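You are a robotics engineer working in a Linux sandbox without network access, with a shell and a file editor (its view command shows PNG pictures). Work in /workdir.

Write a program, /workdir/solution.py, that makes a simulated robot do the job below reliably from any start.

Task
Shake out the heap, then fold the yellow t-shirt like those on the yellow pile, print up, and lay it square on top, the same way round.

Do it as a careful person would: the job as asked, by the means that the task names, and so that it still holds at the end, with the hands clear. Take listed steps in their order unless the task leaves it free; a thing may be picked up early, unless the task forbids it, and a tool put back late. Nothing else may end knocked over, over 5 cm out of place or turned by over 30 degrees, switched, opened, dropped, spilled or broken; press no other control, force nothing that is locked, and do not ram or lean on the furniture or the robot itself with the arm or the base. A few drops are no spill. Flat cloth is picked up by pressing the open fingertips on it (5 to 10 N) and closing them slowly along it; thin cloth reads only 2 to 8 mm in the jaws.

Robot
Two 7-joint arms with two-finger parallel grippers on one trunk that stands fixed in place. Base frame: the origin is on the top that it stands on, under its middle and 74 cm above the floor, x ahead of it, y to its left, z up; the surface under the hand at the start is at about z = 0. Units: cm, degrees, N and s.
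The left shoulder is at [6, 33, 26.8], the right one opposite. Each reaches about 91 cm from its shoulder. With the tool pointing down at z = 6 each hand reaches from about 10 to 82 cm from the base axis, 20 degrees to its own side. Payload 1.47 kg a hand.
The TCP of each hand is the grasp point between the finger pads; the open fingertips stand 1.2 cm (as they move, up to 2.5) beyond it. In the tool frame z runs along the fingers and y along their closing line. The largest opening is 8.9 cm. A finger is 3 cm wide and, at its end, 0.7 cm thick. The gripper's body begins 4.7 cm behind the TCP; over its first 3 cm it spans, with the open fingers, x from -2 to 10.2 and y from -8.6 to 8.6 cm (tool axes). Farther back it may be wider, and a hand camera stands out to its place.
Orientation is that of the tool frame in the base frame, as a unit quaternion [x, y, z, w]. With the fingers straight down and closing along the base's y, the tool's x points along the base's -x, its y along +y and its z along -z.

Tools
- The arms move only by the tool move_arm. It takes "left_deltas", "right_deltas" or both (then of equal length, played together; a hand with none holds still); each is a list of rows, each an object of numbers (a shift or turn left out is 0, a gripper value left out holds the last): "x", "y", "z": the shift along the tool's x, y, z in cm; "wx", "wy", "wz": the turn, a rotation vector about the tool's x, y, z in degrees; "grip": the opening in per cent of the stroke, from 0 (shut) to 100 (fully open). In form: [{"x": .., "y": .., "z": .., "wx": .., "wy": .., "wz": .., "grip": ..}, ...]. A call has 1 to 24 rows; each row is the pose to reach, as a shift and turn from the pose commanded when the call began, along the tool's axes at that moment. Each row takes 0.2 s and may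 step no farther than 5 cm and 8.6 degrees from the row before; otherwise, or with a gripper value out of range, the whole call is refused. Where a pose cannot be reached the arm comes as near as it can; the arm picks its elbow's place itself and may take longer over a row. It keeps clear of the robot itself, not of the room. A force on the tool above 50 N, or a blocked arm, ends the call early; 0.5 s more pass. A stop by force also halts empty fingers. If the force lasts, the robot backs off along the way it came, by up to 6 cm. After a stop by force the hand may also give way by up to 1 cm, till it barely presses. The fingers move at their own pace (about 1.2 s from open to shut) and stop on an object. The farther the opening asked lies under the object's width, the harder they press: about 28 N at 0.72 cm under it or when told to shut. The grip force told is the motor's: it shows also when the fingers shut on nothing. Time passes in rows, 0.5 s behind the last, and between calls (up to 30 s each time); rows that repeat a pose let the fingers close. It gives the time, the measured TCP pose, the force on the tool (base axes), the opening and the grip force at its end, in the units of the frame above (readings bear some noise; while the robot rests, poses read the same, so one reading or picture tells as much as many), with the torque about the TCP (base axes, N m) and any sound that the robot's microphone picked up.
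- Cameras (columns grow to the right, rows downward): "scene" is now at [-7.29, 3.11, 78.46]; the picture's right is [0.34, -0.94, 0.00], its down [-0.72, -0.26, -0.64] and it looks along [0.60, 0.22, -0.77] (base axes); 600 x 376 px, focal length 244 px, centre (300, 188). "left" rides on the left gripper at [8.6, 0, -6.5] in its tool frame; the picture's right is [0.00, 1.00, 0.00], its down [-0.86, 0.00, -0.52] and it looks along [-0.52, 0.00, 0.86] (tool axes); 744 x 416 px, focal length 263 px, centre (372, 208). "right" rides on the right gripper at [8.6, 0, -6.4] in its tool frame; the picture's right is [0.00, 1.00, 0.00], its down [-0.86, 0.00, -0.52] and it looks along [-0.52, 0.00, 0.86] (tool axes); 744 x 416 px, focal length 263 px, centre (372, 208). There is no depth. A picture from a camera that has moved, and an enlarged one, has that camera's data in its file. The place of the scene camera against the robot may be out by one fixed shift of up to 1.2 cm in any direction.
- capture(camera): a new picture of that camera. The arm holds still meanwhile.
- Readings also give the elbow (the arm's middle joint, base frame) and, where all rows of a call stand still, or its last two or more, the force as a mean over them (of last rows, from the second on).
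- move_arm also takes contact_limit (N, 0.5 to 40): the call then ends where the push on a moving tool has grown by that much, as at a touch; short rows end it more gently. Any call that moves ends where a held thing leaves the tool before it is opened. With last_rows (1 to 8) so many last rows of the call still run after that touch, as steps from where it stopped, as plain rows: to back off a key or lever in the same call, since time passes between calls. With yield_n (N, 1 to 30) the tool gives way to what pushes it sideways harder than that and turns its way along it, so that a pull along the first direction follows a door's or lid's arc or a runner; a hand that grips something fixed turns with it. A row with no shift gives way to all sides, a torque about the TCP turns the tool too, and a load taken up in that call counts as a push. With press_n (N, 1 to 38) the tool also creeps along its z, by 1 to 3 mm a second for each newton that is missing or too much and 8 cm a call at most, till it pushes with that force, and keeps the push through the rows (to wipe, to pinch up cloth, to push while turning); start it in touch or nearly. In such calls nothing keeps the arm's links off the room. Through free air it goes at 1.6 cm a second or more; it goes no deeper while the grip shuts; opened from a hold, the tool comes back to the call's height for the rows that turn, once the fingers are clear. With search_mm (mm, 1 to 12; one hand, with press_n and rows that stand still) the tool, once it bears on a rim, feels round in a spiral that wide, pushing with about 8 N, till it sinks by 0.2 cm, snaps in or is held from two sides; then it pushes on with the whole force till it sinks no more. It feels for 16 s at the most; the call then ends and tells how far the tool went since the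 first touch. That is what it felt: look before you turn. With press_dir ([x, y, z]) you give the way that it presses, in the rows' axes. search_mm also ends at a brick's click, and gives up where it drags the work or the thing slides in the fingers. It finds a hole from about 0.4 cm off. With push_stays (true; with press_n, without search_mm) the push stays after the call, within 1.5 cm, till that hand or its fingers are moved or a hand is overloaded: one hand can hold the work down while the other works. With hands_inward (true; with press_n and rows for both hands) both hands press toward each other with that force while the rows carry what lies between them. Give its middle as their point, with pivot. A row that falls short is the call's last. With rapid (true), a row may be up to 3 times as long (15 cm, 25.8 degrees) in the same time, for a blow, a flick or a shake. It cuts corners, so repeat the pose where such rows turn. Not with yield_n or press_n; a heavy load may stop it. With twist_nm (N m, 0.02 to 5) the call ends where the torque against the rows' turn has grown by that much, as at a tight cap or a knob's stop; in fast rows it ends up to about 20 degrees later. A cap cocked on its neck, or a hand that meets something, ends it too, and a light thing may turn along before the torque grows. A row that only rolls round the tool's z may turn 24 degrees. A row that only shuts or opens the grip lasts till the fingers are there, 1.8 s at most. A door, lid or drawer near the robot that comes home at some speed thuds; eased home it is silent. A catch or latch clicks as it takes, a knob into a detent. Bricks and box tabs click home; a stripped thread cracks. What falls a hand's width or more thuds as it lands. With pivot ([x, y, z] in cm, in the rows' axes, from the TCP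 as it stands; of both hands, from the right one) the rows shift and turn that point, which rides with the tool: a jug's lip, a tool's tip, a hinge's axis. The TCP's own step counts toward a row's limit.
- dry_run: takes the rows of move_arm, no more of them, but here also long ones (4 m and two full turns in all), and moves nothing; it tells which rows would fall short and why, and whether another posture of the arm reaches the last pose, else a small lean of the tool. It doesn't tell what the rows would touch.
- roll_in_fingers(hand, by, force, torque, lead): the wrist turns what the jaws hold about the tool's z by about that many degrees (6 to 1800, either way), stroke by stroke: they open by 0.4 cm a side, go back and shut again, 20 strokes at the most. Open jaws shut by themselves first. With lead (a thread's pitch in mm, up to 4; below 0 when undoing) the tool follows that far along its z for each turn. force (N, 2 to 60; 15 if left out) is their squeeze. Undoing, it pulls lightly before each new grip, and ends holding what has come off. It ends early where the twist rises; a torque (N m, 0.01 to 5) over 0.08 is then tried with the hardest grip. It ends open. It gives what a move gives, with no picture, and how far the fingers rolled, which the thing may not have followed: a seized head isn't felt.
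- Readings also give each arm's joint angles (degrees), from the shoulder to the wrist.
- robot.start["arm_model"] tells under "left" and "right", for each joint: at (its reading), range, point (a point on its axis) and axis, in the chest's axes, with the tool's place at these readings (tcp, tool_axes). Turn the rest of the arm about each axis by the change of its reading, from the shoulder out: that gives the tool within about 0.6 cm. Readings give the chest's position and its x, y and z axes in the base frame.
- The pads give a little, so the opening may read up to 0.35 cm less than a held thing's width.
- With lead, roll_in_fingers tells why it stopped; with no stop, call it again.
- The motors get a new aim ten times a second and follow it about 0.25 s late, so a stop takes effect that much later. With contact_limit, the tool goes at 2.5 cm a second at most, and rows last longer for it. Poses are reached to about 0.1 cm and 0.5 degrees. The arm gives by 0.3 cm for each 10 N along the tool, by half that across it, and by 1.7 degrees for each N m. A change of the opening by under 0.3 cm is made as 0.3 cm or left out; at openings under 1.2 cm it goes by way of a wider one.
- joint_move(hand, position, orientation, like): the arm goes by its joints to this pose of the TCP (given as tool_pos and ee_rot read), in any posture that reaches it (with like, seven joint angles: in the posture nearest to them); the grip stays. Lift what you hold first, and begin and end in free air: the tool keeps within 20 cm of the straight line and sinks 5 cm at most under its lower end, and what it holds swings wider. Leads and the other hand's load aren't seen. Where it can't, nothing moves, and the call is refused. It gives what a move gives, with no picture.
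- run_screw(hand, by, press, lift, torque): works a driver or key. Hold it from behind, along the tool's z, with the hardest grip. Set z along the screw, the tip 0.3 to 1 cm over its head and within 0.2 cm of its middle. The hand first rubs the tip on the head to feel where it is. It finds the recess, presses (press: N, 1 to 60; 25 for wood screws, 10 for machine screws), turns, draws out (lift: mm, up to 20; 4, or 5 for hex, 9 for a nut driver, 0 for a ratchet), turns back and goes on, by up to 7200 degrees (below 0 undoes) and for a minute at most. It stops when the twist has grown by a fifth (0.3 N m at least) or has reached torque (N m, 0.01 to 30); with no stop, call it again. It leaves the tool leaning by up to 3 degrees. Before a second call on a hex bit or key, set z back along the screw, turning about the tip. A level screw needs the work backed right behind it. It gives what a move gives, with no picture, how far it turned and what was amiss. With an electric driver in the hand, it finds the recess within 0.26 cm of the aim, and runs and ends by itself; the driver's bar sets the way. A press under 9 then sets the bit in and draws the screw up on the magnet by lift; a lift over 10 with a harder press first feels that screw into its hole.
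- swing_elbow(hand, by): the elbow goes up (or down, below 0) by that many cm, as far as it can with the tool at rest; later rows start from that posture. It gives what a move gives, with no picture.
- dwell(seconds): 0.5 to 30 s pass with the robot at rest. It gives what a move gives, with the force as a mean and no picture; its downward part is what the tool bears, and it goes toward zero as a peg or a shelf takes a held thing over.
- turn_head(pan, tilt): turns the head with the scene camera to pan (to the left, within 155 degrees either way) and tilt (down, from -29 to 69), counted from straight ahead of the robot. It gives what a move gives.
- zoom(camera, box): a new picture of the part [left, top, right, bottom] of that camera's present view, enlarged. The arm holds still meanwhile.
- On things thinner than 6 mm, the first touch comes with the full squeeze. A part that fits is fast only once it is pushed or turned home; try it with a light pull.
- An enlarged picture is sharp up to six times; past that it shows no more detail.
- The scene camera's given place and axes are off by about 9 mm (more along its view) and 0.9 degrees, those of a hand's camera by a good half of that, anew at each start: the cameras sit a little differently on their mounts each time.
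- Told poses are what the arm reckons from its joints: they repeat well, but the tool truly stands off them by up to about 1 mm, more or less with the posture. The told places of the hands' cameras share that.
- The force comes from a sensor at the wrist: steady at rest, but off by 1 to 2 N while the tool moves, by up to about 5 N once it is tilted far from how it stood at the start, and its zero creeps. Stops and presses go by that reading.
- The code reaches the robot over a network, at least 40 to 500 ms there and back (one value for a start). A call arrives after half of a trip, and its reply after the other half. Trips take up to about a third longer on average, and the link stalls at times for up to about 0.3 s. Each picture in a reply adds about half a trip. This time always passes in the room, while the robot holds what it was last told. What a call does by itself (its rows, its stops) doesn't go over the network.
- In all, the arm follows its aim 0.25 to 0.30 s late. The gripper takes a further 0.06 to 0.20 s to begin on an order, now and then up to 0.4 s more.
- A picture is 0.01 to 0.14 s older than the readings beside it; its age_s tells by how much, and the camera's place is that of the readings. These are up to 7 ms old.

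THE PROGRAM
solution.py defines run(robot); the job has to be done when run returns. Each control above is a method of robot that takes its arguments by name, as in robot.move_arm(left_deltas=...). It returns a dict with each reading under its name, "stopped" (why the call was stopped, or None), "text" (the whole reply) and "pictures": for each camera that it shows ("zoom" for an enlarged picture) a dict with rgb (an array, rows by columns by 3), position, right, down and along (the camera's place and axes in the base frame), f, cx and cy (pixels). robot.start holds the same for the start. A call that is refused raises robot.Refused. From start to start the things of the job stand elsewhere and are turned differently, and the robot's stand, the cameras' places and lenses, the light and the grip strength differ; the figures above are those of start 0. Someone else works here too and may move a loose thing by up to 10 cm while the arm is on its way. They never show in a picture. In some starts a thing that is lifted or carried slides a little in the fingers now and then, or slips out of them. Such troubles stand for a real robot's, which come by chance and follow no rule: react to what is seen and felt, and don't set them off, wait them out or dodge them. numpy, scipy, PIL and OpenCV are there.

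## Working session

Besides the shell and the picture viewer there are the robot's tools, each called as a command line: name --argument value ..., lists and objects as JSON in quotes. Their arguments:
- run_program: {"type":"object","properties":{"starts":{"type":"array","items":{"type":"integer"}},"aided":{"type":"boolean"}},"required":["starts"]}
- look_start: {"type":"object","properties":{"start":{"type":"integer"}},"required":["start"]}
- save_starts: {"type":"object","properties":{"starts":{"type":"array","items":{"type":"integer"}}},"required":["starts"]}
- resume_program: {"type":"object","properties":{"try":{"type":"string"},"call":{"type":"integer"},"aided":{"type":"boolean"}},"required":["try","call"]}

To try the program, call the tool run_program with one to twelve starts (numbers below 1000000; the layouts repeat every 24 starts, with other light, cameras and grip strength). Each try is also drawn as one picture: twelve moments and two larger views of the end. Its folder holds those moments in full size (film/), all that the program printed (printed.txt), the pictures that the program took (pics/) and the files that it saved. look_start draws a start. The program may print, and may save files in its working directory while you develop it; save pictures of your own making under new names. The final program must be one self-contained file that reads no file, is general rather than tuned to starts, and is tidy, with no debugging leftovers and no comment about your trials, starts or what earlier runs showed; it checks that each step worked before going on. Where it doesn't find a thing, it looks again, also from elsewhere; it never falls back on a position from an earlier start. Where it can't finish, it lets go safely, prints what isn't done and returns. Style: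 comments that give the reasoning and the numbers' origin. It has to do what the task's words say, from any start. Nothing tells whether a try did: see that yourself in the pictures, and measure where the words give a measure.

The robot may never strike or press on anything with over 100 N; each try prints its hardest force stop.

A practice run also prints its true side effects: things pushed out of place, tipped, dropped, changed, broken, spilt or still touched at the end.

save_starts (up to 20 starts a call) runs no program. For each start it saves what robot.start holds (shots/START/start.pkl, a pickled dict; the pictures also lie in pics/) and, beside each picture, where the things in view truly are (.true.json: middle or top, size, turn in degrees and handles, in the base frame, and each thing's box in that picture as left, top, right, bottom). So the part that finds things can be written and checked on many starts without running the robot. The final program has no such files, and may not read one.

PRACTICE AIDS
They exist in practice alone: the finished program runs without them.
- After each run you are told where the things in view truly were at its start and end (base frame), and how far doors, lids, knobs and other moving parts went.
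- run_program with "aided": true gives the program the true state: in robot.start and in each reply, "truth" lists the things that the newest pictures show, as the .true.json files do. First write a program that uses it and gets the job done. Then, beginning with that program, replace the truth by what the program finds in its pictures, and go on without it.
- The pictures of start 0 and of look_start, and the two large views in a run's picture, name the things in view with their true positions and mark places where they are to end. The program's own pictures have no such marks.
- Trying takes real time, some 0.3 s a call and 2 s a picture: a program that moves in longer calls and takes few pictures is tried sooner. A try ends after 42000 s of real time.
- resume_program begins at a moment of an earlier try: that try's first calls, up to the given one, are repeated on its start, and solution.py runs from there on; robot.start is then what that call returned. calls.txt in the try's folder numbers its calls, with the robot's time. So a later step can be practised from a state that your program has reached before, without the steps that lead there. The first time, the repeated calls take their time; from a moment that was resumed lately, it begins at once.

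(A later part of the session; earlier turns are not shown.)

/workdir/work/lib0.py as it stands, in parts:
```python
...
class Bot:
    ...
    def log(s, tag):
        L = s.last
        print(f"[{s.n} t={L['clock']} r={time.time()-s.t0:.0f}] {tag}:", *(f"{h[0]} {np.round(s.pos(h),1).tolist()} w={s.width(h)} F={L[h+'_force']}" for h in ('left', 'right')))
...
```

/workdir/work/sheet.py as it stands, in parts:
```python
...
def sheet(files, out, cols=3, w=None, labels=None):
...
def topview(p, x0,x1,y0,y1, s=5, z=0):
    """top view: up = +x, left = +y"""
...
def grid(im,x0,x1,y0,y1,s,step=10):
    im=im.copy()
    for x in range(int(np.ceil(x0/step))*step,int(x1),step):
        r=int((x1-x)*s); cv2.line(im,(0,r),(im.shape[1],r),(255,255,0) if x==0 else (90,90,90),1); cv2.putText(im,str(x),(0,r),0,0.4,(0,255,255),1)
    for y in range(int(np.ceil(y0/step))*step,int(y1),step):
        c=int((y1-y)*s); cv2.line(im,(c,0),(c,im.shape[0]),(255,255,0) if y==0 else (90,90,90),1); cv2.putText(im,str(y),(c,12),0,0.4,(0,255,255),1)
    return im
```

run_program --starts '[0,2,5,7,11,17,18,19,20,22]' --aided true

```text
start 0: the program ran to its end; ended at 50 s after 29 calls; force stops 0; side effects: tee is still touched; picture: runs/009_start0/film.png
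truly, at the start (base frame, cm): yellow t-shirt middle [51.2, 29.5, 2.2], its own corners (two of the hem, then the upper outer ends) [[47.6, 25.3, 0.3], [51.3, 30.2, 0.2], [56.8, 25.3, 0.1], [42.4, 38.1, 0.2]], the middle of its top edge [53.9, 34.7, 0.2], 22% lying open
truly, at the end (base frame, cm): yellow t-shirt middle [27.7, 3.3, 1.4], its own corners (two of the hem, then the upper outer ends) [[34.8, -7.0, 0.7], [21.9, -24.2, 3.1], [45.2, -4.1, 0.1], [22.1, 25.8, 0.8]], the middle of its top edge [33.2, 19.2, 0.2], 53% lying open; folded yellow t-shirt middle [34.1, -38.3, 3.1], turned -89.0 degrees; folded yellow t-shirt middle [34.9, -38.7, 1.0], turned -91.0 degrees; pink cloth middle [59.7, -46.2, 1.5], its own corners [[52.7, -42.3, 0.1], [49.2, -48.0, 1.0], [68.9, -48.7, 0.1], [66.3, -36.3, 0.1]], 30% lying open
, [35.5, -16.3, 12.8], [37.0, -3.3, 29.1], [28.8, -11.4, 43.2]] neck [34.6, -7.5, 54.6] open 0.11 top 60.4
[8 t=16.4 r=382] laid: l [34.1, 39.8, 11.8] w=0.23 F=[-0.2, 0.3, 0.3] r [34.0, 0.0, 28.0] w=3.97 F=[-0.2, 0.1, 0.1]
   truth [[31.3, 11.2, 0.2], [37.2, -0.4, 0.3], [28.2, 23.7, 0.6], [31.0, 24.8, 4.4]] neck [31.8, 37.6, 5.6] open 0.39 top 10.3
tip [36.80603507 -1.17392822] [0.41745312 0.90869846]
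[11 t=20.7 r=499] pinch2: l [34.1, 39.8, 11.9] w=0.23 F=[-0.2, -0.1, 0.2] r [37.6, 0.2, 2.8] w=0.23 F=[-1.2, -0.5, 7.6]
   truth [[31.3, 11.0, 0.2], [37.2, 0.3, 0.1], [28.2, 23.8, 0.6], [31.0, 24.8, 4.4]] neck [31.8, 37.6, 5.6] open 0.39 top 10.3
[13 t=25.5 r=621] lift: l [30.0, 44.0, 35.0] w=4.03 F=[0.1, 0.1, -0.1] r [34.0, 18.2, 63.7] w=0.23 F=[0.3, -0.3, -0.3]
   truth [[29.4, 15.5, 32.4], [35.0, 19.8, 61.5], [36.3, 13.5, 30.2], [26.5, 19.0, 12.9]] neck [43.5, 26.5, 19.9] open 0.15 top 63.6
[15 t=30.0 r=719] laid: l [34.0, 20.0, 28.1] w=4.03 F=[-0.1, 0.4, 0.6] r [34.0, -28.1, 12.0] w=0.23 F=[-0.1, 0.3, 0.3]
   truth [[27.3, -13.3, 0.2], [33.7, -28.2, 9.2], [35.7, -11.3, 0.1], [24.0, 8.7, 0.1]] neck [40.3, 7.2, 0.2] open 0.45 top 10.9
tip [33.22855808 14.11179894] [ 0.05346672 -0.99856963]
[18 t=34.2 r=830] pinch3: l [33.3, 12.5, 2.8] w=0.32 F=[-1.2, 0.8, 6.0] r [34.0, -28.0, 12.0] w=0.23 F=[-0.2, 0.1, 0.2]
   truth [[27.3, -13.3, 0.2], [33.8, -28.1, 9.2], [35.7, -11.3, 0.1], [24.0, 9.2, 0.3]] neck [40.3, 7.3, 0.2] open 0.44 top 10.9
span 41.56394711766437
[19 t=37.2 r=918] up: l [35.9, 20.8, 44.8] w=0.27 F=[-0.3, 0.0, -0.3] r [36.1, -20.8, 45.0] w=0.23 F=[-0.3, 0.2, -0.3]
[20 t=38.1 r=945] stretch 44.1: l [36.0, 22.0, 45.0] w=0.27 F=[-0.2, -0.2, 0.2] r [35.9, -22.0, 45.0] w=0.23 F=[-0.4, 0.8, -0.1]
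[21 t=39.1 r=969] stretch 46.6: l [36.0, 23.2, 45.0] w=0.27 F=[0.3, -1.2, 0.2] r [36.1, -23.2, 45.0] w=0.23 F=[-0.4, 1.4, 0.0]
[22 t=40.1 r=994] stretch 49.1: l [36.0, 24.4, 45.0] w=0.27 F=[-0.1, -2.6, -0.2] r [36.0, -24.6, 45.0] w=0.23 F=[-0.4, 2.8, -0.1]
   truth [[32.8, -5.7, 23.4], [35.8, -24.8, 42.2], [38.6, -3.7, 18.2], [29.3, 26.0, 37.0]] neck [40.0, 17.4, 32.7] open 0.25 top 44.3
   truth [[44.4, -5.6, 12.9], [50.0, -24.3, 32.2], [56.5, -3.6, 7.9], [45.6, 26.5, 25.8]] neck [55.0, 17.2, 22.5] open 0.29 top 34.2
[26 t=47.9 r=1182] flaps: l [21.8, 24.0, 6.0] w=0.27 F=[-0.5, -1.8, 0.4] r [21.9, -24.0, 5.9] w=0.23 F=[0.0, 1.6, -0.2]
   truth [[34.8, -7.0, 0.7], [21.9, -24.2, 3.1], [45.2, -4.1, 0.1], [22.1, 25.8, 0.8]] neck [33.2, 19.2, 0.2] open 0.53 top 5.5

start 2: the program ran to its end; ended at 49 s after 28 calls; force stops 0; side effects: tee is still touched; picture: runs/009_start2/film.png
truly, at the start (base frame, cm): yellow t-shirt middle [51.6, 27.2, 2.2], its own corners (two of the hem, then the upper outer ends) [[46.1, 26.7, 0.3], [52.2, 27.6, 0.2], [52.6, 20.2, 0.1], [51.4, 39.5, 0.2]], the middle of its top edge [57.1, 28.9, 0.2], 22% lying open
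truly, at the end (base frame, cm): yellow t-shirt middle [27.4, 3.7, 1.3], its own corners (two of the hem, then the upper outer ends) [[34.5, -9.7, 1.0], [22.6, -22.4, 2.0], [41.2, 1.4, 1.0], [34.6, 21.4, 0.1]], the middle of its top edge [25.2, 21.4, 1.2], 54% lying open; folded yellow t-shirt middle [28.6, -50.0, 3.1], turned -74.0 degrees; folded yellow t-shirt middle [29.6, -49.9, 1.0], turned -75.0 degrees; pink cloth middle [59.7, -46.2, 1.5], its own corners [[52.7, -42.3, 0.1], [49.2, -48.0, 1.0], [68.9, -48.7, 0.1], [66.3, -36.3, 0.1]], 30% lying open
l [34.1, -8.2, 61.7] w=0.26 F=[-0.2, 0.1, -0.6] r [26.0, -36.0, 35.0] w=4.03 F=[0.3, -0.1, 0.0]
   truth [[31.9, -0.7, 32.8], [31.9, -12.8, 15.2], [36.1, -9.5, 15.1], [40.8, -12.7, 53.6]] neck [32.0, -3.3, 33.8] open 0.12 top 60.3
[8 t=16.9 r=447] laid: l [34.4, 40.2, 12.3] w=0.26 F=[-0.2, -0.6, -0.2] r [34.0, -0.0, 28.0] w=4.03 F=[-0.2, 0.1, 0.2]
   truth [[28.1, 23.6, 1.1], [34.6, 1.7, 0.2], [35.9, 8.5, 0.1], [35.3, 41.0, 0.5]] neck [30.7, 22.5, 0.2] open 0.31 top 10.9
tip [35.22405951  1.68436342] [0.26225049 0.96499984]
[11 t=24.4 r=713] pinch2: l [34.4, 40.2, 12.3] w=0.26 F=[0.0, -0.4, -0.1] r [35.9, 3.4, 2.7] w=0.45 F=[-0.8, 0.6, 7.2]
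   truth [[28.0, 23.6, 1.0], [35.1, 3.1, 0.1], [35.9, 8.7, 0.1], [35.3, 41.1, 0.5]] neck [30.7, 22.5, 0.2] open 0.32 top 10.9
[13 t=29.4 r=852] lift: l [30.0, 44.0, 35.0] w=4.03 F=[-0.4, -0.2, -0.2] r [34.4, 18.1, 63.7] w=0.38 F=[0.3, -0.2, -0.5]
   truth [[39.1, 15.9, 33.2], [35.8, 19.3, 61.1], [36.1, 25.7, 29.6], [36.0, 8.7, 14.4]] neck [36.1, 24.6, 19.1] open 0.15 top 63.4
[15 t=33.5 r=951] laid: l [33.9, 20.0, 28.1] w=4.03 F=[-0.1, 0.0, -0.1] r [33.9, -27.8, 11.7] w=0.38 F=[0.2, -0.2, -0.2]
   truth [[27.3, -12.6, 0.2], [33.6, -28.5, 8.6], [36.9, 0.3, 3.1], [26.2, -2.4, 0.1]] neck [36.9, 7.6, 0.2] open 0.32 top 10.2
tip [35.59601927 13.55197632] [-0.28267642 -0.95921533]
[18 t=37.1 r=1051] pinch3: l [35.3, 12.0, 2.9] w=0.38 F=[-1.2, -0.4, 6.9] r [34.0, -27.8, 11.7] w=0.38 F=[-0.1, 0.1, 0.2]
   truth [[27.3, -12.4, 0.2], [33.6, -28.5, 8.6], [37.6, 0.6, 2.6], [26.2, -2.1, 0.1]] neck [37.4, 8.2, 0.2] open 0.32 top 10.3
span 40.790551602056084
[19 t=39.6 r=1122] up: l [36.0, 20.4, 44.6] w=0.35 F=[0.0, -1.0, -0.6] r [36.0, -20.4, 45.0] w=0.38 F=[0.3, 0.4, -0.3]
[20 t=40.4 r=1144] stretch 43.3: l [36.0, 21.6, 45.1] w=0.38 F=[-0.1, -1.8, -0.5] r [36.0, -21.6, 44.9] w=0.38 F=[-0.1, 1.6, -0.1]
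[21 t=41.2 r=1168] stretch 45.8: l [36.0, 22.9, 45.0] w=0.38 F=[-0.2, -3.9, -0.2] r [36.0, -22.9, 45.0] w=0.38 F=[-0.3, 3.2, -0.2]
   truth [[32.5, -9.2, 22.2], [36.4, -23.0, 41.4], [39.9, 0.7, 23.2], [33.1, 22.1, 25.2]] neck [37.5, 19.9, 38.8] open 0.19 top 44.2
   truth [[55.7, -9.7, 12.6], [50.5, -22.6, 31.4], [61.3, 1.4, 15.6], [52.3, 22.0, 15.2]] neck [52.0, 19.9, 28.6] open 0.3 top 34.0
[25 t=47.5 r=1353] flaps: l [21.8, 22.5, 6.0] w=0.38 F=[0.4, -2.3, -0.1] r [22.1, -22.4, 5.7] w=0.38 F=[-0.2, 2.4, 0.1]
   truth [[34.5, -9.7, 1.0], [22.6, -22.4, 2.1], [41.2, 1.4, 1.0], [34.6, 21.4, 0.1]] neck [25.2, 21.4, 1.2] open 0.54 top 5.1

start 5: the program ran to its end; ended at 48 s after 28 calls; force stops 0; side effects: tee is still touched; picture: runs/009_start5/film.png
truly, at the start (base frame, cm): yellow t-shirt middle [45.8, 15.9, 2.2], its own corners (two of the hem, then the upper outer ends) [[40.5, 14.0, 0.3], [46.2, 16.4, 0.2], [48.5, 9.4, 0.1], [42.5, 27.7, 0.2]], the middle of its top edge [50.7, 18.9, 0.2], 22% lying open
truly, at the end (base frame, cm): yellow t-shirt middle [26.3, 3.2, 1.4], its own corners (two of the hem, then the upper outer ends) [[35.1, -9.3, 0.2], [22.0, -22.8, 3.5], [41.4, 0.3, 0.5], [26.1, 22.4, 1.3]], the middle of its top edge [27.0, 20.6, 0.9], 47% lying open; folded yellow t-shirt middle [32.6, -60.4, 3.1], turned -74.0 degrees; folded yellow t-shirt middle [33.5, -60.3, 1.0], turned -75.0 degrees
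l [34.2, -8.5, 61.5] w=0.38 F=[0.3, -0.2, 0.1] r [26.0, -36.1, 35.1] w=4.03 F=[0.1, -0.1, 0.0]
   truth [[31.4, -8.0, 19.4], [33.9, -14.8, 15.6], [39.8, -7.3, 31.0], [30.8, -11.4, 43.7]] neck [35.1, -7.7, 56.0] open 0.11 top 61.0
[8 t=17.8 r=494] laid: l [34.2, 40.0, 12.2] w=0.38 F=[0.1, -0.1, 0.4] r [33.9, 0.0, 27.9] w=4.03 F=[-0.2, -0.2, -0.2]
   truth [[28.8, 10.8, 0.1], [37.7, 3.1, 0.2], [30.5, 22.9, 0.1], [29.1, 25.8, 4.7]] neck [31.5, 39.0, 6.4] open 0.4 top 11.1
tip [37.78946414  2.10730956] [0.45985425 0.88799441]
[11 t=21.9 r=635] pinch2: l [34.2, 40.1, 12.1] w=0.38 F=[-0.1, 0.0, -0.1] r [38.5, 3.5, 2.7] w=0.32 F=[-0.9, -0.8, 7.8]
   truth [[28.8, 10.8, 0.1], [38.4, 3.5, 0.3], [30.5, 22.9, 0.1], [29.1, 25.9, 4.7]] neck [31.4, 39.0, 6.3] open 0.39 top 11.0
[13 t=27.4 r=784] lift: l [30.0, 43.9, 35.0] w=3.99 F=[-0.1, 0.1, 0.0] r [34.0, 18.2, 63.5] w=0.32 F=[-0.2, 0.3, -0.7]
   truth [[41.7, 21.9, 34.9], [34.9, 19.8, 61.7], [40.7, 23.0, 29.9], [25.6, 20.7, 13.4]] neck [40.4, 26.4, 20.0] open 0.14 top 63.7
[15 t=31.6 r=894] laid: l [34.1, 20.0, 28.0] w=3.99 F=[-0.2, -0.1, -0.3] r [34.1, -28.0, 12.1] w=0.32 F=[-0.2, 0.1, -0.3]
   truth [[36.2, -15.7, 0.1], [34.0, -28.1, 9.5], [40.9, -5.2, 0.1], [24.3, 5.8, 0.1]] neck [38.7, 6.7, 0.2] open 0.38 top 10.7
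tip [37.98730315 13.7641671 ] [-0.13299333 -0.99111693]
[18 t=35.1 r=1003] pinch3: l [38.0, 12.0, 2.9] w=0.38 F=[-0.9, -1.2, 6.8] r [34.1, -28.0, 12.1] w=0.32 F=[-0.1, 0.4, -0.4]
   truth [[36.2, -15.7, 0.2], [34.0, -28.0, 9.6], [41.6, -4.5, 0.1], [24.3, 5.9, 0.1]] neck [37.5, 8.3, 0.2] open 0.39 top 10.7
span 41.2599151719923
[19 t=38.0 r=1088] up: l [35.8, 20.6, 44.8] w=0.35 F=[0.3, -0.3, -0.4] r [36.1, -20.5, 44.9] w=0.32 F=[-0.1, 0.4, -0.4]
[20 t=38.9 r=1113] stretch 43.8: l [36.0, 21.9, 45.0] w=0.35 F=[0.0, -1.4, -0.3] r [36.0, -21.9, 45.0] w=0.32 F=[-0.3, 1.1, -0.3]
[21 t=39.7 r=1135] stretch 46.3: l [36.0, 23.0, 45.0] w=0.38 F=[-0.1, -2.8, -0.3] r [36.0, -23.2, 45.0] w=0.32 F=[-0.1, 2.6, -0.5]
   truth [[32.1, -8.3, 22.2], [36.0, -23.2, 42.4], [38.4, 0.7, 21.2], [32.0, 23.6, 29.6]] neck [37.2, 20.4, 37.1] open 0.21 top 44.0
   truth [[54.8, -8.7, 12.9], [50.0, -22.7, 32.3], [57.5, 0.9, 11.2], [45.8, 23.7, 19.4]] neck [51.8, 20.2, 27.1] open 0.26 top 33.8
[25 t=46.7 r=1331] flaps: l [21.9, 22.7, 6.0] w=0.35 F=[-0.2, -1.7, 0.2] r [22.0, -22.7, 6.0] w=0.32 F=[0.0, 1.8, -0.2]
   truth [[35.1, -9.3, 0.2], [22.0, -22.8, 3.4], [41.4, 0.3, 0.5], [26.1, 22.4, 1.3]] neck [27.0, 20.6, 0.9] open 0.47 top 4.9

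start 7: the program ran to its end; ended at 45 s after 27 calls; force stops 0; side effects: tee is still touched; picture: runs/009_start7/film.png
truly, at the start (base frame, cm): yellow t-shirt middle [47.3, 28.1, 2.2], its own corners (two of the hem, then the upper outer ends) [[41.7, 27.8, 0.3], [47.9, 28.5, 0.2], [48.1, 21.1, 0.1], [47.4, 40.4, 0.2]], the middle of its top edge [52.8, 29.7, 0.2], 22% lying open
truly, at the end (base frame, cm): yellow t-shirt middle [27.0, 3.8, 1.3], its own corners (two of the hem, then the upper outer ends) [[33.3, -7.2, 0.4], [21.5, -22.8, 3.2], [44.9, -2.0, 0.1], [21.7, 24.8, 1.3]], the middle of its top edge [32.2, 18.8, 1.6], 54% lying open; folded yellow t-shirt middle [23.0, -53.0, 3.1], turned -94.0 degrees; folded yellow t-shirt middle [23.7, -53.8, 1.0], turned -95.0 degrees; pink cloth middle [54.7, -51.2, 1.5], its own corners [[47.7, -47.3, 0.1], [44.2, -53.0, 1.0], [63.9, -53.7, 0.1], [61.3, -41.3, 0.1]], 30% lying open
0.1]
[4 t=6.7 r=114] pinch1: l [57.9, 27.1, 3.0] w=0.28 F=[-1.7, 0.2, 5.9] r [30.0, -24.0, 35.0] w=4.0 F=[-0.2, 0.2, -0.2]
[5 t=10.4 r=225] lift: l [33.9, -8.0, 61.6] w=0.28 F=[-0.1, 0.5, -0.4] r [26.0, -36.0, 35.0] w=4.0 F=[0.0, 0.4, -0.4]
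   truth [[39.9, -8.6, 17.0], [39.6, -12.3, 12.5], [33.4, -3.6, 29.0], [26.5, -7.8, 42.6]] neck [33.3, -7.2, 54.8] open 0.12 top 60.4
[8 t=16.5 r=386] laid: l [34.1, 39.9, 12.0] w=0.28 F=[0.1, 0.2, 0.0] r [34.0, 0.0, 28.0] w=4.0 F=[0.1, 0.3, 0.0]
   truth [[37.4, 10.6, 0.6], [40.4, -0.5, 0.2], [27.9, 19.8, 0.1], [27.4, 33.9, 0.1]] neck [31.6, 38.2, 5.6] open 0.37 top 10.3
tip [41.74026174 -0.85154053] [-0.61763969  0.7864612 ]
[11 t=20.7 r=524] pinch2: l [34.1, 39.9, 12.0] w=0.28 F=[0.0, 0.2, 0.1] r [41.1, 0.4, 2.7] w=0.28 F=[-0.7, -0.5, 7.6]
   truth [[37.6, 10.4, 0.2], [40.4, -0.2, 0.1], [27.9, 19.8, 0.1], [27.4, 33.9, 0.1]] neck [31.6, 38.1, 5.6] open 0.37 top 10.3
[13 t=25.7 r=662] lift: l [30.1, 44.0, 35.0] w=3.96 F=[0.0, 0.3, 0.3] r [33.8, 18.0, 63.6] w=0.28 F=[-1.3, -1.8, -0.9]
   truth [[41.3, 18.3, 33.7], [34.5, 19.0, 61.0], [40.0, 19.1, 28.3], [26.6, 19.9, 11.8]] neck [36.8, 22.0, 17.9] open 0.14 top 62.8
[15 t=30.4 r=777] laid: l [34.1, 20.0, 28.0] w=3.96 F=[0.0, 0.5, 0.5] r [34.4, -27.9, 12.0] w=0.28 F=[0.0, 0.3, -0.2]
   truth [[37.7, -14.6, 0.3], [33.5, -28.2, 9.4], [40.5, -5.5, 0.1], [25.0, 7.1, 0.1]] neck [37.1, 6.7, 0.2] open 0.4 top 10.6
tip [32.69932079 14.78144791] [ 0.13489821 -0.99085946]
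[18 t=33.6 r=875] pinch3: l [32.9, 13.3, 2.9] w=0.44 F=[0.0, 0.1, 7.3] r [34.4, -28.0, 12.0] w=0.28 F=[0.0, 0.4, -0.2]
   truth [[37.7, -14.7, 0.3], [33.5, -28.2, 9.4], [40.5, -5.5, 0.1], [25.0, 7.8, 0.1]] neck [37.1, 7.4, 0.2] open 0.39 top 10.6
span 42.3038461608398
[19 t=36.2 r=956] up: l [35.7, 21.1, 44.8] w=0.44 F=[0.0, -0.7, -0.1] r [36.0, -21.3, 45.0] w=0.28 F=[0.0, 1.3, -0.8]
[20 t=37.0 r=981] stretch 44.8: l [36.0, 22.3, 45.1] w=0.44 F=[0.0, -1.8, 0.0] r [36.0, -22.4, 45.0] w=0.28 F=[-0.4, 2.4, -0.4]
   truth [[31.5, -5.7, 23.9], [35.6, -23.2, 42.3], [37.7, -1.6, 17.9], [30.6, 25.4, 35.6]] neck [39.1, 18.0, 33.3] open 0.24 top 44.6
   truth [[52.7, -6.0, 14.5], [49.6, -22.7, 32.5], [62.8, -1.4, 11.3], [44.9, 24.9, 25.4]] neck [55.6, 17.4, 23.7] open 0.33 top 34.5
[24 t=43.8 r=1189] flaps: l [22.0, 22.0, 5.9] w=0.44 F=[0.2, -1.4, 0.5] r [21.9, -21.9, 5.8] w=0.28 F=[0.2, 1.5, 0.0]
   truth [[33.3, -7.2, 0.4], [21.5, -22.8, 3.2], [44.9, -2.0, 0.1], [21.7, 24.8, 1.3]] neck [32.2, 18.8, 1.6] open 0.54 top 5.5

start 11: the program crashed; ended at 16 s after 9 calls; force stops 1, the hardest at 131 N; side effects: none; picture: runs/009_start11/film.png
truly, at the start (base frame, cm): yellow t-shirt middle [52.1, 34.9, 2.2], its own corners (two of the hem, then the upper outer ends) [[47.4, 31.9, 0.3], [52.4, 35.5, 0.2], [56.2, 29.2, 0.1], [46.1, 45.7, 0.2]], the middle of its top edge [56.2, 39.0, 0.2], 22% lying open
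truly, at the end (base frame, cm): yellow t-shirt middle [52.1, 34.9, 2.2], its own corners (two of the hem, then the upper outer ends) [[47.4, 31.9, 0.3], [52.4, 35.5, 0.2], [56.2, 29.2, 0.1], [46.1, 45.7, 0.2]], the middle of its top edge [56.2, 39.0, 0.2], 22% lying open
   truth [[47.4, 31.9, 0.3], [52.4, 35.5, 0.2], [56.2, 29.2, 0.1], [46.1, 45.7, 0.2]] neck [56.2, 39.0, 0.2] open 0.22 top 6.5
[1 t=3.0 r=9] over: l [52.1, 35.0, 25.0] w=4.0 F=[-0.1, -0.1, -0.1] r [30.0, -24.0, 35.0] w=4.03 F=[0.0, 0.0, -0.2]
tip [62.63951874 39.3493309 ] [-0.77068593 -0.63721519] 0.2621359223300971
stopped stopped in row 4 (left hand): the force on the tool passed its limit at 131 N (the readings are from after the stop); the commanded pose is now the measured one
   SHORT left 5.8 [-19.0, 26.3, 14.8, 106.6, -8.1, 48.8, -48.2]
[3 t=4.8 r=16] low: l [61.0, 38.3, 9.0] w=4.0 F=[-0.4, -0.5, 0.0] r [30.1, -24.0, 35.0] w=4.03 F=[-0.1, -0.1, 0.0]
[4 t=6.5 r=22] pinch1: l [61.0, 38.2, 8.8] w=0.0 F=[-2.6, -0.9, 2.7] r [30.1, -24.0, 35.0] w=4.03 F=[0.0, 0.0, 0.0]
   SHORT left 1.0 [-7.5, -17.2, 45.6, 78.6, 22.0, 74.6, -12.4]
[5 t=10.5 r=40] lift: l [34.9, -8.5, 61.8] w=0.0 F=[0.9, -1.5, 0.7] r [25.9, -36.0, 35.0] w=4.03 F=[-0.1, 0.2, -0.1]
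   truth [[47.4, 31.9, 0.3], [52.4, 35.5, 0.2], [56.2, 29.2, 0.1], [46.1, 45.7, 0.2]] neck [56.2, 39.0, 0.2] open 0.22 top 6.5
[8 t=16.1 r=63] laid: l [34.0, 40.0, 11.8] w=0.0 F=[-0.2, -0.3, -0.2] r [33.9, 0.0, 27.9] w=4.03 F=[0.0, 0.1, -0.2]
Traceback (most recent call last):
  File "solution.py", line 140, in run
    P=resample(outline(b.cap(R_),A(34,15),0.5)); b.tr()
  File "solution.py", line 113, in resample
    Q = np.r_[P, P[:1]]; s = np.r_[0, np.cumsum(np.linalg.norm(np.diff(Q, axis=0), axis=1))]
                 ~^^^^
TypeError: 'NoneType' object is not subscriptable

start 17: the program ran to its end; ended at 49 s after 29 calls; force stops 0; side effects: tee is still touched; picture: runs/009_start17/film.png
truly, at the start (base frame, cm): yellow t-shirt middle [41.3, 20.7, 2.2], its own corners (two of the hem, then the upper outer ends) [[35.8, 20.2, 0.3], [41.9, 21.1, 0.2], [42.3, 13.7, 0.1], [41.1, 33.0, 0.2]], the middle of its top edge [46.8, 22.4, 0.2], 22% lying open
truly, at the end (base frame, cm): yellow t-shirt middle [26.1, 3.0, 1.5], its own corners (two of the hem, then the upper outer ends) [[40.9, -3.5, 0.2], [25.7, -19.0, 0.7], [38.9, -4.2, 1.5], [28.4, 19.1, 3.3]], the middle of its top edge [27.2, 17.4, 2.6], 43% lying open
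], [34.5, -14.2, 12.7], [39.6, -6.8, 28.6], [28.8, -10.0, 41.7]] neck [35.9, -6.9, 54.2] open 0.11 top 60.1
[8 t=17.7 r=380] laid: l [33.6, 39.9, 12.0] w=0.21 F=[-0.3, -0.4, -0.3] r [33.9, 0.0, 28.0] w=3.96 F=[-0.1, 0.1, 0.1]
   truth [[28.8, 8.2, 0.2], [33.9, 2.5, 0.2], [33.2, 19.6, 0.4], [24.8, 30.6, 0.1]] neck [33.4, 36.8, 3.9] open 0.3 top 10.2
tip [31.49118618  0.65617403] [0.01651151 0.99986368]
[11 t=21.4 r=499] pinch2: l [33.6, 39.9, 12.0] w=0.21 F=[-0.4, -0.6, -0.3] r [31.6, 2.3, 3.1] w=0.44 F=[-0.5, 1.5, 7.4]
   truth [[28.8, 8.2, 0.1], [34.5, 1.7, 0.2], [33.2, 19.6, 0.4], [24.8, 30.6, 0.1]] neck [33.9, 36.9, 4.0] open 0.3 top 10.2
[13 t=26.0 r=656] lift: l [29.9, 44.0, 35.0] w=4.0 F=[-0.1, -0.2, -0.2] r [34.2, 18.3, 63.6] w=0.39 F=[0.0, 0.1, -0.4]
   truth [[36.1, 29.4, 35.9], [39.5, 20.7, 61.6], [38.7, 25.0, 38.5], [36.2, 18.9, 16.4]] neck [33.9, 27.9, 27.7] open 0.13 top 64.2
[15 t=30.1 r=765] laid: l [34.0, 20.0, 27.9] w=4.0 F=[-0.1, 0.3, 0.2] r [34.2, -28.1, 12.0] w=0.39 F=[0.6, -0.3, 0.2]
   truth [[42.1, -5.4, 1.6], [37.3, -29.9, 6.2], [35.7, -12.9, 1.4], [35.6, -1.7, 0.1]] neck [34.6, 1.7, 0.5] open 0.31 top 11.1
tip [27.35907762  4.29557635] [ 0.32534851 -0.94559418]
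[18 t=34.3 r=899] pinch3: l [28.0, 2.6, 2.9] w=0.48 F=[-0.5, -0.2, 8.4] r [34.2, -28.0, 12.0] w=0.39 F=[-0.1, 0.2, 0.0]
   truth [[42.6, -5.3, 1.6], [37.3, -30.0, 6.3], [35.7, -12.4, 1.4], [35.3, -0.7, 0.1]] neck [34.4, 2.5, 0.2] open 0.31 top 11.1
span 32.523723649053466
[19 t=38.2 r=1030] up: l [35.8, 16.3, 44.8] w=0.48 F=[-0.1, -0.4, -0.3] r [36.2, -16.3, 45.0] w=0.39 F=[0.1, 0.3, -0.3]
[20 t=39.9 r=1084] stretch 35.0: l [36.0, 17.5, 44.9] w=0.48 F=[0.0, -0.9, -0.3] r [35.9, -17.5, 45.0] w=0.39 F=[0.1, 1.2, -0.3]
[21 t=40.8 r=1113] stretch 37.5: l [36.0, 18.7, 45.0] w=0.48 F=[0.1, -2.1, -0.4] r [36.0, -18.7, 45.0] w=0.39 F=[-0.1, 1.5, -0.2]
[22 t=41.7 r=1143] stretch 40.0: l [36.0, 19.9, 45.0] w=0.48 F=[0.0, -5.1, -0.7] r [36.0, -19.9, 45.0] w=0.39 F=[0.0, 5.1, 0.1]
   truth [[34.8, -3.2, 17.8], [39.5, -19.4, 39.6], [37.5, -4.4, 24.2], [38.9, 16.7, 34.3]] neck [39.2, 15.9, 38.1] open 0.18 top 44.5
   truth [[53.3, -2.5, 7.9], [53.1, -18.4, 28.9], [53.4, -4.3, 13.6], [52.0, 15.9, 24.1]] neck [53.2, 15.6, 28.0] open 0.19 top 34.4
[26 t=46.8 r=1307] flaps: l [22.0, 19.6, 6.0] w=0.48 F=[0.3, -3.5, -0.3] r [22.0, -19.6, 6.0] w=0.39 F=[-0.1, 3.3, 0.2]
   truth [[40.9, -3.5, 0.2], [25.7, -19.0, 0.7], [38.9, -4.2, 1.5], [28.4, 19.1, 3.3]] neck [27.2, 17.4, 2.6] open 0.43 top 5.5

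start 18: the program ran to its end; ended at 49 s after 28 calls; force stops 0; side effects: tee is still touched; picture: runs/009_start18/film.png
truly, at the start (base frame, cm): yellow t-shirt middle [47.0, 16.0, 2.2], its own corners (two of the hem, then the upper outer ends) [[42.2, 13.2, 0.3], [47.3, 16.6, 0.2], [50.9, 10.2, 0.1], [41.4, 27.0, 0.2]], the middle of its top edge [51.2, 19.9, 0.2], 22% lying open
truly, at the end (base frame, cm): yellow t-shirt middle [26.3, 4.4, 1.5], its own corners (two of the hem, then the upper outer ends) [[33.5, -7.0, 0.3], [22.3, -21.3, 3.9], [41.4, 0.3, 0.3], [31.0, 24.0, 0.7]], the middle of its top edge [27.4, 20.1, 1.3], 48% lying open; folded yellow t-shirt middle [26.1, -59.9, 3.1], turned -87.0 degrees; folded yellow t-shirt middle [27.1, -60.1, 1.0], turned -88.0 degrees
 t=11.5 r=271] lift: l [34.2, -8.1, 61.6] w=0.4 F=[0.4, 0.2, -1.1] r [25.9, -36.1, 35.0] w=3.96 F=[0.2, 0.2, 0.0]
   truth [[30.8, -8.9, 19.9], [33.0, -16.8, 16.0], [40.9, -8.1, 31.6], [27.3, -6.1, 45.0]] neck [34.8, -8.0, 55.8] open 0.12 top 61.9
[8 t=17.0 r=422] laid: l [34.1, 39.9, 11.9] w=0.4 F=[0.1, -0.2, -0.8] r [34.1, 0.1, 27.9] w=3.96 F=[0.1, 0.2, 0.1]
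   truth [[28.5, 9.2, 0.9], [39.3, 0.6, 0.7], [33.7, 25.2, 0.1], [28.3, 28.3, 2.5]] neck [32.1, 38.6, 6.2] open 0.4 top 11.3
tip [39.07432069  0.74908557] [0.27527194 0.9613664 ]
[11 t=24.4 r=673] pinch2: l [34.2, 40.0, 12.0] w=0.4 F=[0.2, -0.2, -0.4] r [39.7, 2.4, 2.7] w=0.44 F=[0.3, 0.5, 6.6]
   truth [[28.4, 9.2, 0.9], [40.1, 2.3, 0.8], [33.7, 25.2, 0.1], [28.3, 28.3, 2.5]] neck [32.1, 38.6, 6.2] open 0.4 top 11.3
[13 t=28.7 r=782] lift: l [30.1, 44.0, 34.9] w=4.0 F=[0.0, 0.3, -0.4] r [33.9, 18.0, 63.6] w=0.44 F=[0.4, 0.0, -0.4]
   truth [[39.4, 14.3, 33.5], [34.7, 19.5, 62.6], [39.5, 25.1, 30.8], [37.3, 10.1, 14.9]] neck [34.9, 25.6, 20.3] open 0.13 top 63.8
[15 t=32.7 r=876] laid: l [34.2, 19.9, 28.0] w=4.0 F=[0.4, 0.3, -0.2] r [34.2, -27.9, 11.8] w=0.44 F=[-0.1, 0.0, 0.2]
   truth [[25.8, -12.6, 0.2], [34.8, -27.7, 9.9], [42.8, -2.6, 0.9], [29.9, -2.2, 0.1]] neck [35.2, 7.3, 0.2] open 0.38 top 10.8
tip [32.71877965 12.45930616] [ 0.11825092 -0.99298375]
[18 t=36.4 r=984] pinch3: l [33.2, 10.9, 2.8] w=0.4 F=[-0.2, 0.1, 6.7] r [34.2, -27.8, 11.8] w=0.44 F=[-0.1, 0.1, -0.1]
   truth [[25.5, -12.0, 0.2], [34.8, -27.7, 9.9], [42.8, -2.2, 1.0], [29.8, -1.1, 0.1]] neck [35.4, 8.0, 0.2] open 0.38 top 10.8
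span 39.76426787959261
[19 t=39.0 r=1067] up: l [35.6, 20.0, 44.9] w=0.36 F=[0.3, -0.4, -0.6] r [36.0, -19.7, 45.0] w=0.44 F=[-0.1, 0.8, -0.4]
[20 t=39.9 r=1091] stretch 42.3: l [36.0, 21.2, 45.0] w=0.36 F=[0.3, -1.4, -0.8] r [36.0, -21.1, 45.0] w=0.44 F=[-0.3, 1.5, -0.5]
[21 t=40.7 r=1117] stretch 44.8: l [36.0, 22.2, 45.0] w=0.36 F=[0.4, -3.0, -0.8] r [36.0, -22.4, 45.0] w=0.44 F=[0.1, 3.7, -0.4]
   truth [[33.3, -5.9, 22.5], [36.3, -21.9, 43.1], [39.9, 1.0, 21.2], [36.6, 22.4, 29.6]] neck [36.9, 19.5, 38.2] open 0.22 top 45.2
   truth [[54.9, -6.6, 14.4], [50.4, -21.5, 33.0], [59.6, 1.3, 12.2], [49.3, 22.0, 19.3]] neck [51.9, 19.4, 28.0] open 0.28 top 35.1
[25 t=47.6 r=1327] flaps: l [21.9, 22.0, 6.0] w=0.36 F=[0.7, -1.7, -0.2] r [22.0, -21.8, 5.9] w=0.44 F=[0.1, 2.3, 0.0]
   truth [[33.5, -7.0, 0.3], [22.3, -21.3, 3.9], [41.4, 0.3, 0.3], [31.0, 24.0, 0.7]] neck [27.4, 20.1, 1.3] open 0.48 top 6.2

start 19: the program ran to its end; ended at 57 s after 30 calls; force stops 0; side effects: tee is still touched; picture: runs/009_start19/film.png
truly, at the start (base frame, cm): yellow t-shirt middle [45.9, 18.8, 2.2], its own corners (two of the hem, then the upper outer ends) [[40.9, 16.4, 0.3], [46.3, 19.4, 0.2], [49.3, 12.6, 0.1], [41.3, 30.2, 0.2]], the middle of its top edge [50.4, 22.4, 0.2], 22% lying open
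truly, at the end (base frame, cm): yellow t-shirt middle [27.8, -3.2, 1.1], its own corners (two of the hem, then the upper outer ends) [[22.7, 22.0, 3.0], [36.4, 5.6, 0.2], [27.3, -23.9, 1.1], [47.4, 3.1, 0.9]], the middle of its top edge [33.5, -19.2, 1.0], 56% lying open; folded yellow t-shirt middle [31.7, -61.5, 3.1], turned -83.0 degrees; folded yellow t-shirt middle [32.8, -61.4, 1.0], turned -84.0 degrees
[33.9, 39.9, 11.9] w=0.24 F=[0.2, -0.2, -0.3] r [34.0, 0.0, 28.1] w=4.0 F=[-0.2, -0.1, 0.0]
   truth [[38.6, 31.8, 4.1], [47.0, 27.5, 0.2], [39.6, 15.0, 0.1], [27.9, 35.0, 4.5]] neck [33.4, 20.1, 2.2] open 0.26 top 10.4
tip [33.73036181 10.39964319] [0.11866353 0.99293452]
[11 t=22.4 r=637] pinch2: l [33.8, 39.9, 12.0] w=0.24 F=[-0.2, -0.3, -0.5] r [34.1, 11.9, 3.0] w=0.4 F=[-0.1, 0.0, 6.8]
   truth [[38.2, 31.8, 3.6], [47.2, 27.7, 0.2], [39.4, 14.1, 0.1], [27.7, 34.6, 5.0]] neck [33.1, 19.1, 2.0] open 0.25 top 10.4
[13 t=27.4 r=802] lift: l [30.0, 44.0, 35.0] w=3.96 F=[0.2, -0.1, -0.2] r [34.3, 18.2, 63.6] w=0.36 F=[0.5, -1.2, 0.0]
   truth [[29.0, 21.6, 13.9], [39.5, 18.1, 26.7], [37.2, 24.5, 59.2], [30.0, 23.8, 26.1]] neck [30.9, 20.3, 52.5] open 0.09 top 63.7
[15 t=32.4 r=943] laid: l [34.1, 20.0, 28.1] w=3.96 F=[-0.1, 0.1, -0.2] r [34.1, -27.9, 11.9] w=0.36 F=[0.0, -0.1, -0.1]
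   truth [[29.5, 8.6, 0.2], [35.2, -5.3, 0.4], [38.4, -28.1, 4.1], [31.4, 2.3, 2.6]] neck [28.3, -22.9, 2.6] open 0.3 top 11.2
tip [29.32343783  9.01247514] [ 0.30834426 -0.95127484]
[18 t=37.5 r=1109] pinch3: l [30.0, 7.4, 2.8] w=0.24 F=[-1.3, 1.9, 10.0] r [34.1, -27.9, 11.9] w=0.36 F=[-0.2, 0.0, -0.2]
   truth [[31.1, 7.9, 0.0], [35.2, -5.3, 0.4], [38.4, -28.2, 4.1], [31.6, 2.6, 2.8]] neck [28.3, -22.8, 2.6] open 0.31 top 11.2
span 36.74059743662316
[19 t=40.7 r=1207] up: l [35.9, 18.6, 44.7] w=0.24 F=[0.4, -0.5, -0.5] r [36.0, -18.4, 45.1] w=0.36 F=[0.0, 0.2, -0.4]
[20 t=41.9 r=1236] stretch 39.2: l [36.0, 19.6, 45.0] w=0.24 F=[0.1, -0.3, 0.0] r [36.0, -19.6, 44.9] w=0.36 F=[-0.1, 0.3, -0.3]
[21 t=43.1 r=1268] stretch 41.7: l [36.0, 20.9, 45.0] w=0.24 F=[0.0, -0.6, -0.8] r [36.0, -20.9, 45.0] w=0.36 F=[-0.1, 0.4, -0.3]
[22 t=44.3 r=1300] stretch 44.2: l [36.0, 22.2, 45.0] w=0.24 F=[0.5, -0.9, -0.6] r [36.0, -22.2, 45.1] w=0.36 F=[-0.1, 0.8, -0.3]
[23 t=45.5 r=1332] stretch 46.7: l [36.0, 23.3, 45.0] w=0.24 F=[0.1, -2.7, -0.1] r [36.0, -23.2, 44.9] w=0.36 F=[0.1, 2.0, -0.4]
   truth [[36.7, 22.3, 42.2], [35.0, 5.2, 23.1], [39.5, -20.5, 37.1], [38.2, 3.1, 16.3]] neck [40.1, -17.5, 32.3] open 0.21 top 44.4
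   truth [[50.7, 21.9, 32.2], [43.9, 5.2, 13.1], [53.3, -20.2, 27.0], [45.2, 1.9, 6.5]] neck [53.4, -17.2, 22.0] open 0.2 top 34.3
[27 t=54.0 r=1515] flaps: l [21.9, 23.0, 5.8] w=0.24 F=[-0.1, -1.6, -0.6] r [21.9, -23.0, 6.0] w=0.36 F=[0.1, 1.3, -0.1]
   truth [[22.7, 22.0, 3.0], [36.4, 5.6, 0.2], [27.3, -23.9, 1.1], [47.4, 3.1, 0.9]] neck [33.5, -19.2, 1.0] open 0.56 top 5.4

start 20: the program ran to its end; ended at 58 s after 31 calls; force stops 0; side effects: tee is still touched; picture: runs/009_start20/film.png
truly, at the start (base frame, cm): yellow t-shirt middle [39.7, 24.8, 2.2], its own corners (two of the hem, then the upper outer ends) [[35.0, 21.8, 0.3], [40.0, 25.4, 0.2], [43.8, 19.1, 0.1], [33.8, 35.6, 0.1]], the middle of its top edge [43.8, 28.9, 0.2], 22% lying open
truly, at the end (base frame, cm): yellow t-shirt middle [27.3, -2.6, 1.2], its own corners (two of the hem, then the upper outer ends) [[22.3, 24.4, 2.6], [34.3, 6.5, 0.2], [27.8, -23.6, 0.8], [46.3, 4.8, 0.8]], the middle of its top edge [34.0, -18.5, 1.0], 54% lying open; folded yellow t-shirt middle [24.4, -55.9, 3.1], turned -98.0 degrees; folded yellow t-shirt middle [25.0, -57.1, 1.0], turned -100.0 degrees; pink cloth middle [54.7, -51.2, 1.5], its own corners [[47.7, -47.3, 0.1], [44.2, -53.0, 1.0], [63.9, -53.7, 0.1], [61.3, -41.3, 0.1]], 30% lying open
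[42.5, 26.1, 2.5], [36.4, 14.9, 0.1], [28.1, 36.5, 6.2]] neck [42.2, 20.8, 1.2] open 0.3 top 10.3
tip [32.0544425   8.76174688] [0.13165642 0.99129541]
[11 t=22.4 r=654] pinch2: l [34.2, 39.8, 11.9] w=0.25 F=[0.0, -0.2, -0.2] r [32.2, 10.2, 3.0] w=0.36 F=[-1.2, -0.4, 7.6]
   truth [[34.7, 32.1, 2.5], [43.0, 25.5, 2.5], [36.2, 13.8, 0.1], [28.0, 36.4, 6.5]] neck [42.4, 19.9, 1.2] open 0.3 top 10.4
[13 t=27.7 r=824] lift: l [29.9, 43.9, 35.0] w=4.05 F=[0.2, -0.1, -0.2] r [34.1, 18.1, 63.7] w=0.36 F=[0.0, -0.2, -0.6]
   truth [[31.1, 20.8, 13.5], [38.5, 20.7, 26.2], [36.9, 24.7, 59.5], [32.7, 23.9, 24.7]] neck [30.8, 19.5, 50.8] open 0.1 top 64.1
[15 t=32.1 r=940] laid: l [34.0, 19.9, 28.0] w=4.05 F=[0.1, -0.2, -0.1] r [34.0, -27.8, 11.8] w=0.36 F=[0.1, -0.2, 0.3]
   truth [[25.7, 5.3, 0.2], [34.8, -3.2, 1.6], [38.1, -27.8, 3.7], [35.3, 3.7, 2.4]] neck [27.5, -20.3, 3.3] open 0.29 top 11.3
tip [26.3637999   6.46967545] [ 0.59757669 -0.80181176]
[18 t=40.3 r=1221] pinch3: l [27.4, 5.1, 2.8] w=0.36 F=[-1.1, 0.4, 9.3] r [34.0, -27.8, 11.8] w=0.36 F=[0.0, -0.1, 0.1]
   truth [[26.1, 4.5, 0.1], [34.5, -3.0, 1.4], [38.0, -28.0, 3.7], [35.0, 3.7, 2.4]] neck [27.4, -20.4, 3.3] open 0.3 top 11.3
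span 34.75665403919083
[19 t=43.7 r=1327] up: l [36.1, 17.7, 44.6] w=0.32 F=[0.5, -0.9, -0.9] r [36.2, -17.4, 44.9] w=0.36 F=[0.3, 0.1, -0.5]
[20 t=44.7 r=1357] stretch 37.3: l [36.0, 18.5, 45.0] w=0.32 F=[0.2, -0.2, -0.5] r [36.0, -18.7, 45.0] w=0.36 F=[-0.1, 0.2, -0.3]
[21 t=45.7 r=1383] stretch 39.8: l [36.0, 19.8, 45.0] w=0.32 F=[0.4, -0.4, -0.3] r [36.0, -19.9, 45.0] w=0.36 F=[-0.1, 0.2, -0.3]
[22 t=46.7 r=1406] stretch 42.3: l [36.0, 21.2, 45.0] w=0.32 F=[0.3, -0.6, -0.3] r [36.0, -21.1, 45.0] w=0.36 F=[0.1, 0.8, -0.1]
[23 t=47.6 r=1428] stretch 44.8: l [35.9, 22.2, 45.0] w=0.32 F=[0.2, -1.8, 0.2] r [36.0, -22.3, 45.1] w=0.36 F=[0.0, 1.7, -0.1]
[24 t=48.6 r=1450] stretch 47.3: l [36.1, 23.7, 45.0] w=0.32 F=[0.2, -3.8, -0.1] r [36.1, -23.5, 45.0] w=0.36 F=[0.0, 3.4, 0.0]
   truth [[36.2, 24.9, 41.9], [33.4, 5.6, 24.4], [39.9, -21.0, 37.0], [38.8, 5.0, 17.1]] neck [40.7, -16.4, 31.0] open 0.21 top 44.5
   truth [[50.2, 24.5, 31.9], [45.4, 5.4, 13.9], [53.8, -20.8, 26.9], [57.0, 4.3, 7.2]] neck [54.7, -16.4, 20.8] open 0.25 top 34.4
[28 t=55.6 r=1577] flaps: l [22.1, 23.1, 5.7] w=0.32 F=[0.3, -2.7, 0.1] r [21.9, -23.3, 5.8] w=0.36 F=[0.3, 2.3, 0.2]
   truth [[22.3, 24.4, 2.6], [34.3, 6.5, 0.2], [27.8, -23.6, 0.8], [46.3, 4.8, 0.8]] neck [34.0, -18.5, 1.0] open 0.54 top 5.4

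start 22: the program ran to its end; ended at 52 s after 28 calls; force stops 0; side effects: tee is still touched; picture: runs/009_start22/film.png
truly, at the start (base frame, cm): yellow t-shirt middle [47.5, 19.0, 2.2], its own corners (two of the hem, then the upper outer ends) [[42.1, 17.5, 0.3], [48.0, 19.5, 0.2], [49.7, 12.3, 0.1], [45.1, 31.0, 0.2]], the middle of its top edge [52.6, 21.6, 0.2], 22% lying open
truly, at the end (base frame, cm): yellow t-shirt middle [27.7, 3.3, 1.5], its own corners (two of the hem, then the upper outer ends) [[36.2, -9.4, 0.4], [22.5, -23.2, 2.9], [41.8, 1.5, 0.3], [31.4, 21.7, 0.3]], the middle of its top edge [25.3, 20.8, 2.1], 51% lying open; folded yellow t-shirt middle [32.2, -58.7, 3.1], turned -114.0 degrees; folded yellow t-shirt middle [32.5, -59.0, 1.0], turned -116.0 degrees
4 r=255] lift: l [33.9, -7.8, 61.8] w=0.4 F=[0.4, 0.7, -0.9] r [25.9, -36.1, 35.0] w=4.03 F=[0.4, 0.4, 0.3]
   truth [[34.1, -13.8, 20.7], [30.9, -15.3, 17.2], [39.4, -6.9, 33.3], [29.7, -2.7, 45.3]] neck [35.8, -7.0, 57.7] open 0.12 top 62.1
[8 t=18.2 r=447] laid: l [34.0, 39.8, 11.9] w=0.4 F=[0.0, -0.2, -0.3] r [33.9, 0.0, 28.0] w=4.03 F=[0.1, 0.1, 0.0]
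   truth [[36.1, 8.8, 0.2], [35.2, 0.7, 0.4], [34.7, 25.8, 0.1], [29.3, 26.7, 4.2]] neck [32.4, 38.8, 6.2] open 0.37 top 11.1
tip [35.30211688 -0.56425321] [0.17252632 0.98500491]
[11 t=22.5 r=596] pinch2: l [34.0, 39.8, 11.9] w=0.4 F=[0.2, -0.2, -0.3] r [35.7, 1.0, 2.8] w=0.29 F=[-0.7, 0.1, 8.0]
   truth [[35.8, 8.5, 0.2], [35.4, 0.8, 0.1], [34.7, 25.8, 0.1], [29.0, 26.7, 4.0]] neck [32.4, 38.8, 6.2] open 0.36 top 11.1
[13 t=28.0 r=734] lift: l [29.9, 44.0, 34.9] w=4.0 F=[-0.6, 0.5, 0.0] r [33.8, 18.0, 63.7] w=0.29 F=[0.1, 0.3, -0.8]
   truth [[42.4, 22.4, 34.7], [35.8, 19.6, 61.8], [39.1, 17.8, 29.3], [28.5, 18.4, 12.2]] neck [43.5, 26.4, 19.7] open 0.14 top 63.5
[15 t=32.4 r=827] laid: l [34.0, 19.9, 28.1] w=4.0 F=[-0.3, 0.3, 0.3] r [34.2, -27.9, 11.9] w=0.29 F=[0.3, 0.4, -0.6]
   truth [[40.7, -18.8, 0.2], [34.3, -28.4, 8.6], [38.9, -7.6, 0.1], [27.0, -0.1, 0.1]] neck [38.4, 9.1, 0.2] open 0.4 top 10.2
tip [37.39015064 14.5179952 ] [-0.14245733 -0.98980094]
[18 t=36.7 r=945] pinch3: l [37.3, 12.9, 2.8] w=0.36 F=[-1.2, 0.0, 6.0] r [34.2, -27.9, 11.9] w=0.29 F=[0.1, 0.6, -0.4]
   truth [[40.7, -18.8, 0.2], [34.3, -28.3, 8.7], [38.9, -7.5, 0.1], [26.7, 1.1, 0.1]] neck [38.5, 9.5, 0.2] open 0.39 top 10.2
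span 41.94769242759368
[19 t=39.5 r=1028] up: l [35.9, 20.9, 44.8] w=0.36 F=[-0.4, -0.1, -0.9] r [36.1, -21.0, 45.0] w=0.29 F=[-0.4, 0.9, -0.5]
[20 t=40.5 r=1053] stretch 44.4: l [36.0, 22.2, 45.0] w=0.36 F=[-0.3, -1.1, -0.8] r [36.0, -22.2, 45.0] w=0.29 F=[0.0, 2.1, -0.3]
[21 t=41.6 r=1078] stretch 46.9: l [36.0, 23.4, 45.0] w=0.36 F=[-0.1, -2.3, -1.1] r [36.0, -23.4, 45.1] w=0.23 F=[-0.4, 3.0, -0.1]
   truth [[33.4, -8.4, 21.4], [36.0, -23.3, 41.7], [39.9, 1.0, 22.6], [32.0, 23.2, 27.9]] neck [37.3, 20.8, 38.7] open 0.23 top 44.6
   truth [[46.1, -8.9, 10.6], [50.0, -23.0, 31.5], [51.0, 1.4, 11.5], [44.0, 23.0, 17.7]] neck [51.2, 20.5, 28.7] open 0.23 top 34.5
[25 t=49.6 r=1283] flaps: l [21.9, 22.9, 5.8] w=0.36 F=[0.3, -1.8, 0.1] r [21.8, -23.1, 5.9] w=0.23 F=[-0.1, 2.2, -0.3]
   truth [[36.2, -9.4, 0.4], [22.5, -23.2, 2.9], [41.8, 1.5, 0.3], [31.4, 21.7, 0.3]] neck [25.3, 20.8, 2.1] open 0.51 top 5.6
```

```bash
cd /workdir
python3 -c "
import sys,glob,pickle; sys.path.insert(0,'work')
from sheet import *
ims=[]
S=[0,2,5,7,17,18,19,20,22]
for s in S:
    p=pickle.load(open(sorted(glob.glob(f'runs/009_start{s}/p*.pkl'))[-1],'rb'))
    B=(12,58,-32,32); ims.append(grid(topview(p,*B,s=8,z=0.5)[0],*B,8))
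sheet(ims,'work/a.png',3,labels=S)
f=sorted(glob.glob('runs/009_start11/film/*.png')); print(f)
sheet([f[2],f[3],'shots/11/pics/000_left.png','shots/13/pics/000_left.png'],'work/b.png',2,w=640)"
```

```text
['runs/009_start11/film/00_0s.png', 'runs/009_start11/film/01_0s.png', 'runs/009_start11/film/02_6s.png', 'runs/009_start11/film/03_6s.png', 'runs/009_start11/film/04_6s.png', 'runs/009_start11/film/05_12s.png', 'runs/009_start11/film/06_12s.png', 'runs/009_start11/film/07_12s.png', 'runs/009_start11/film/08_12s.png', 'runs/009_start11/film/09_12s.png', 'runs/009_start11/film/10_16s.png', 'runs/009_start11/film/11_16s.png']
```

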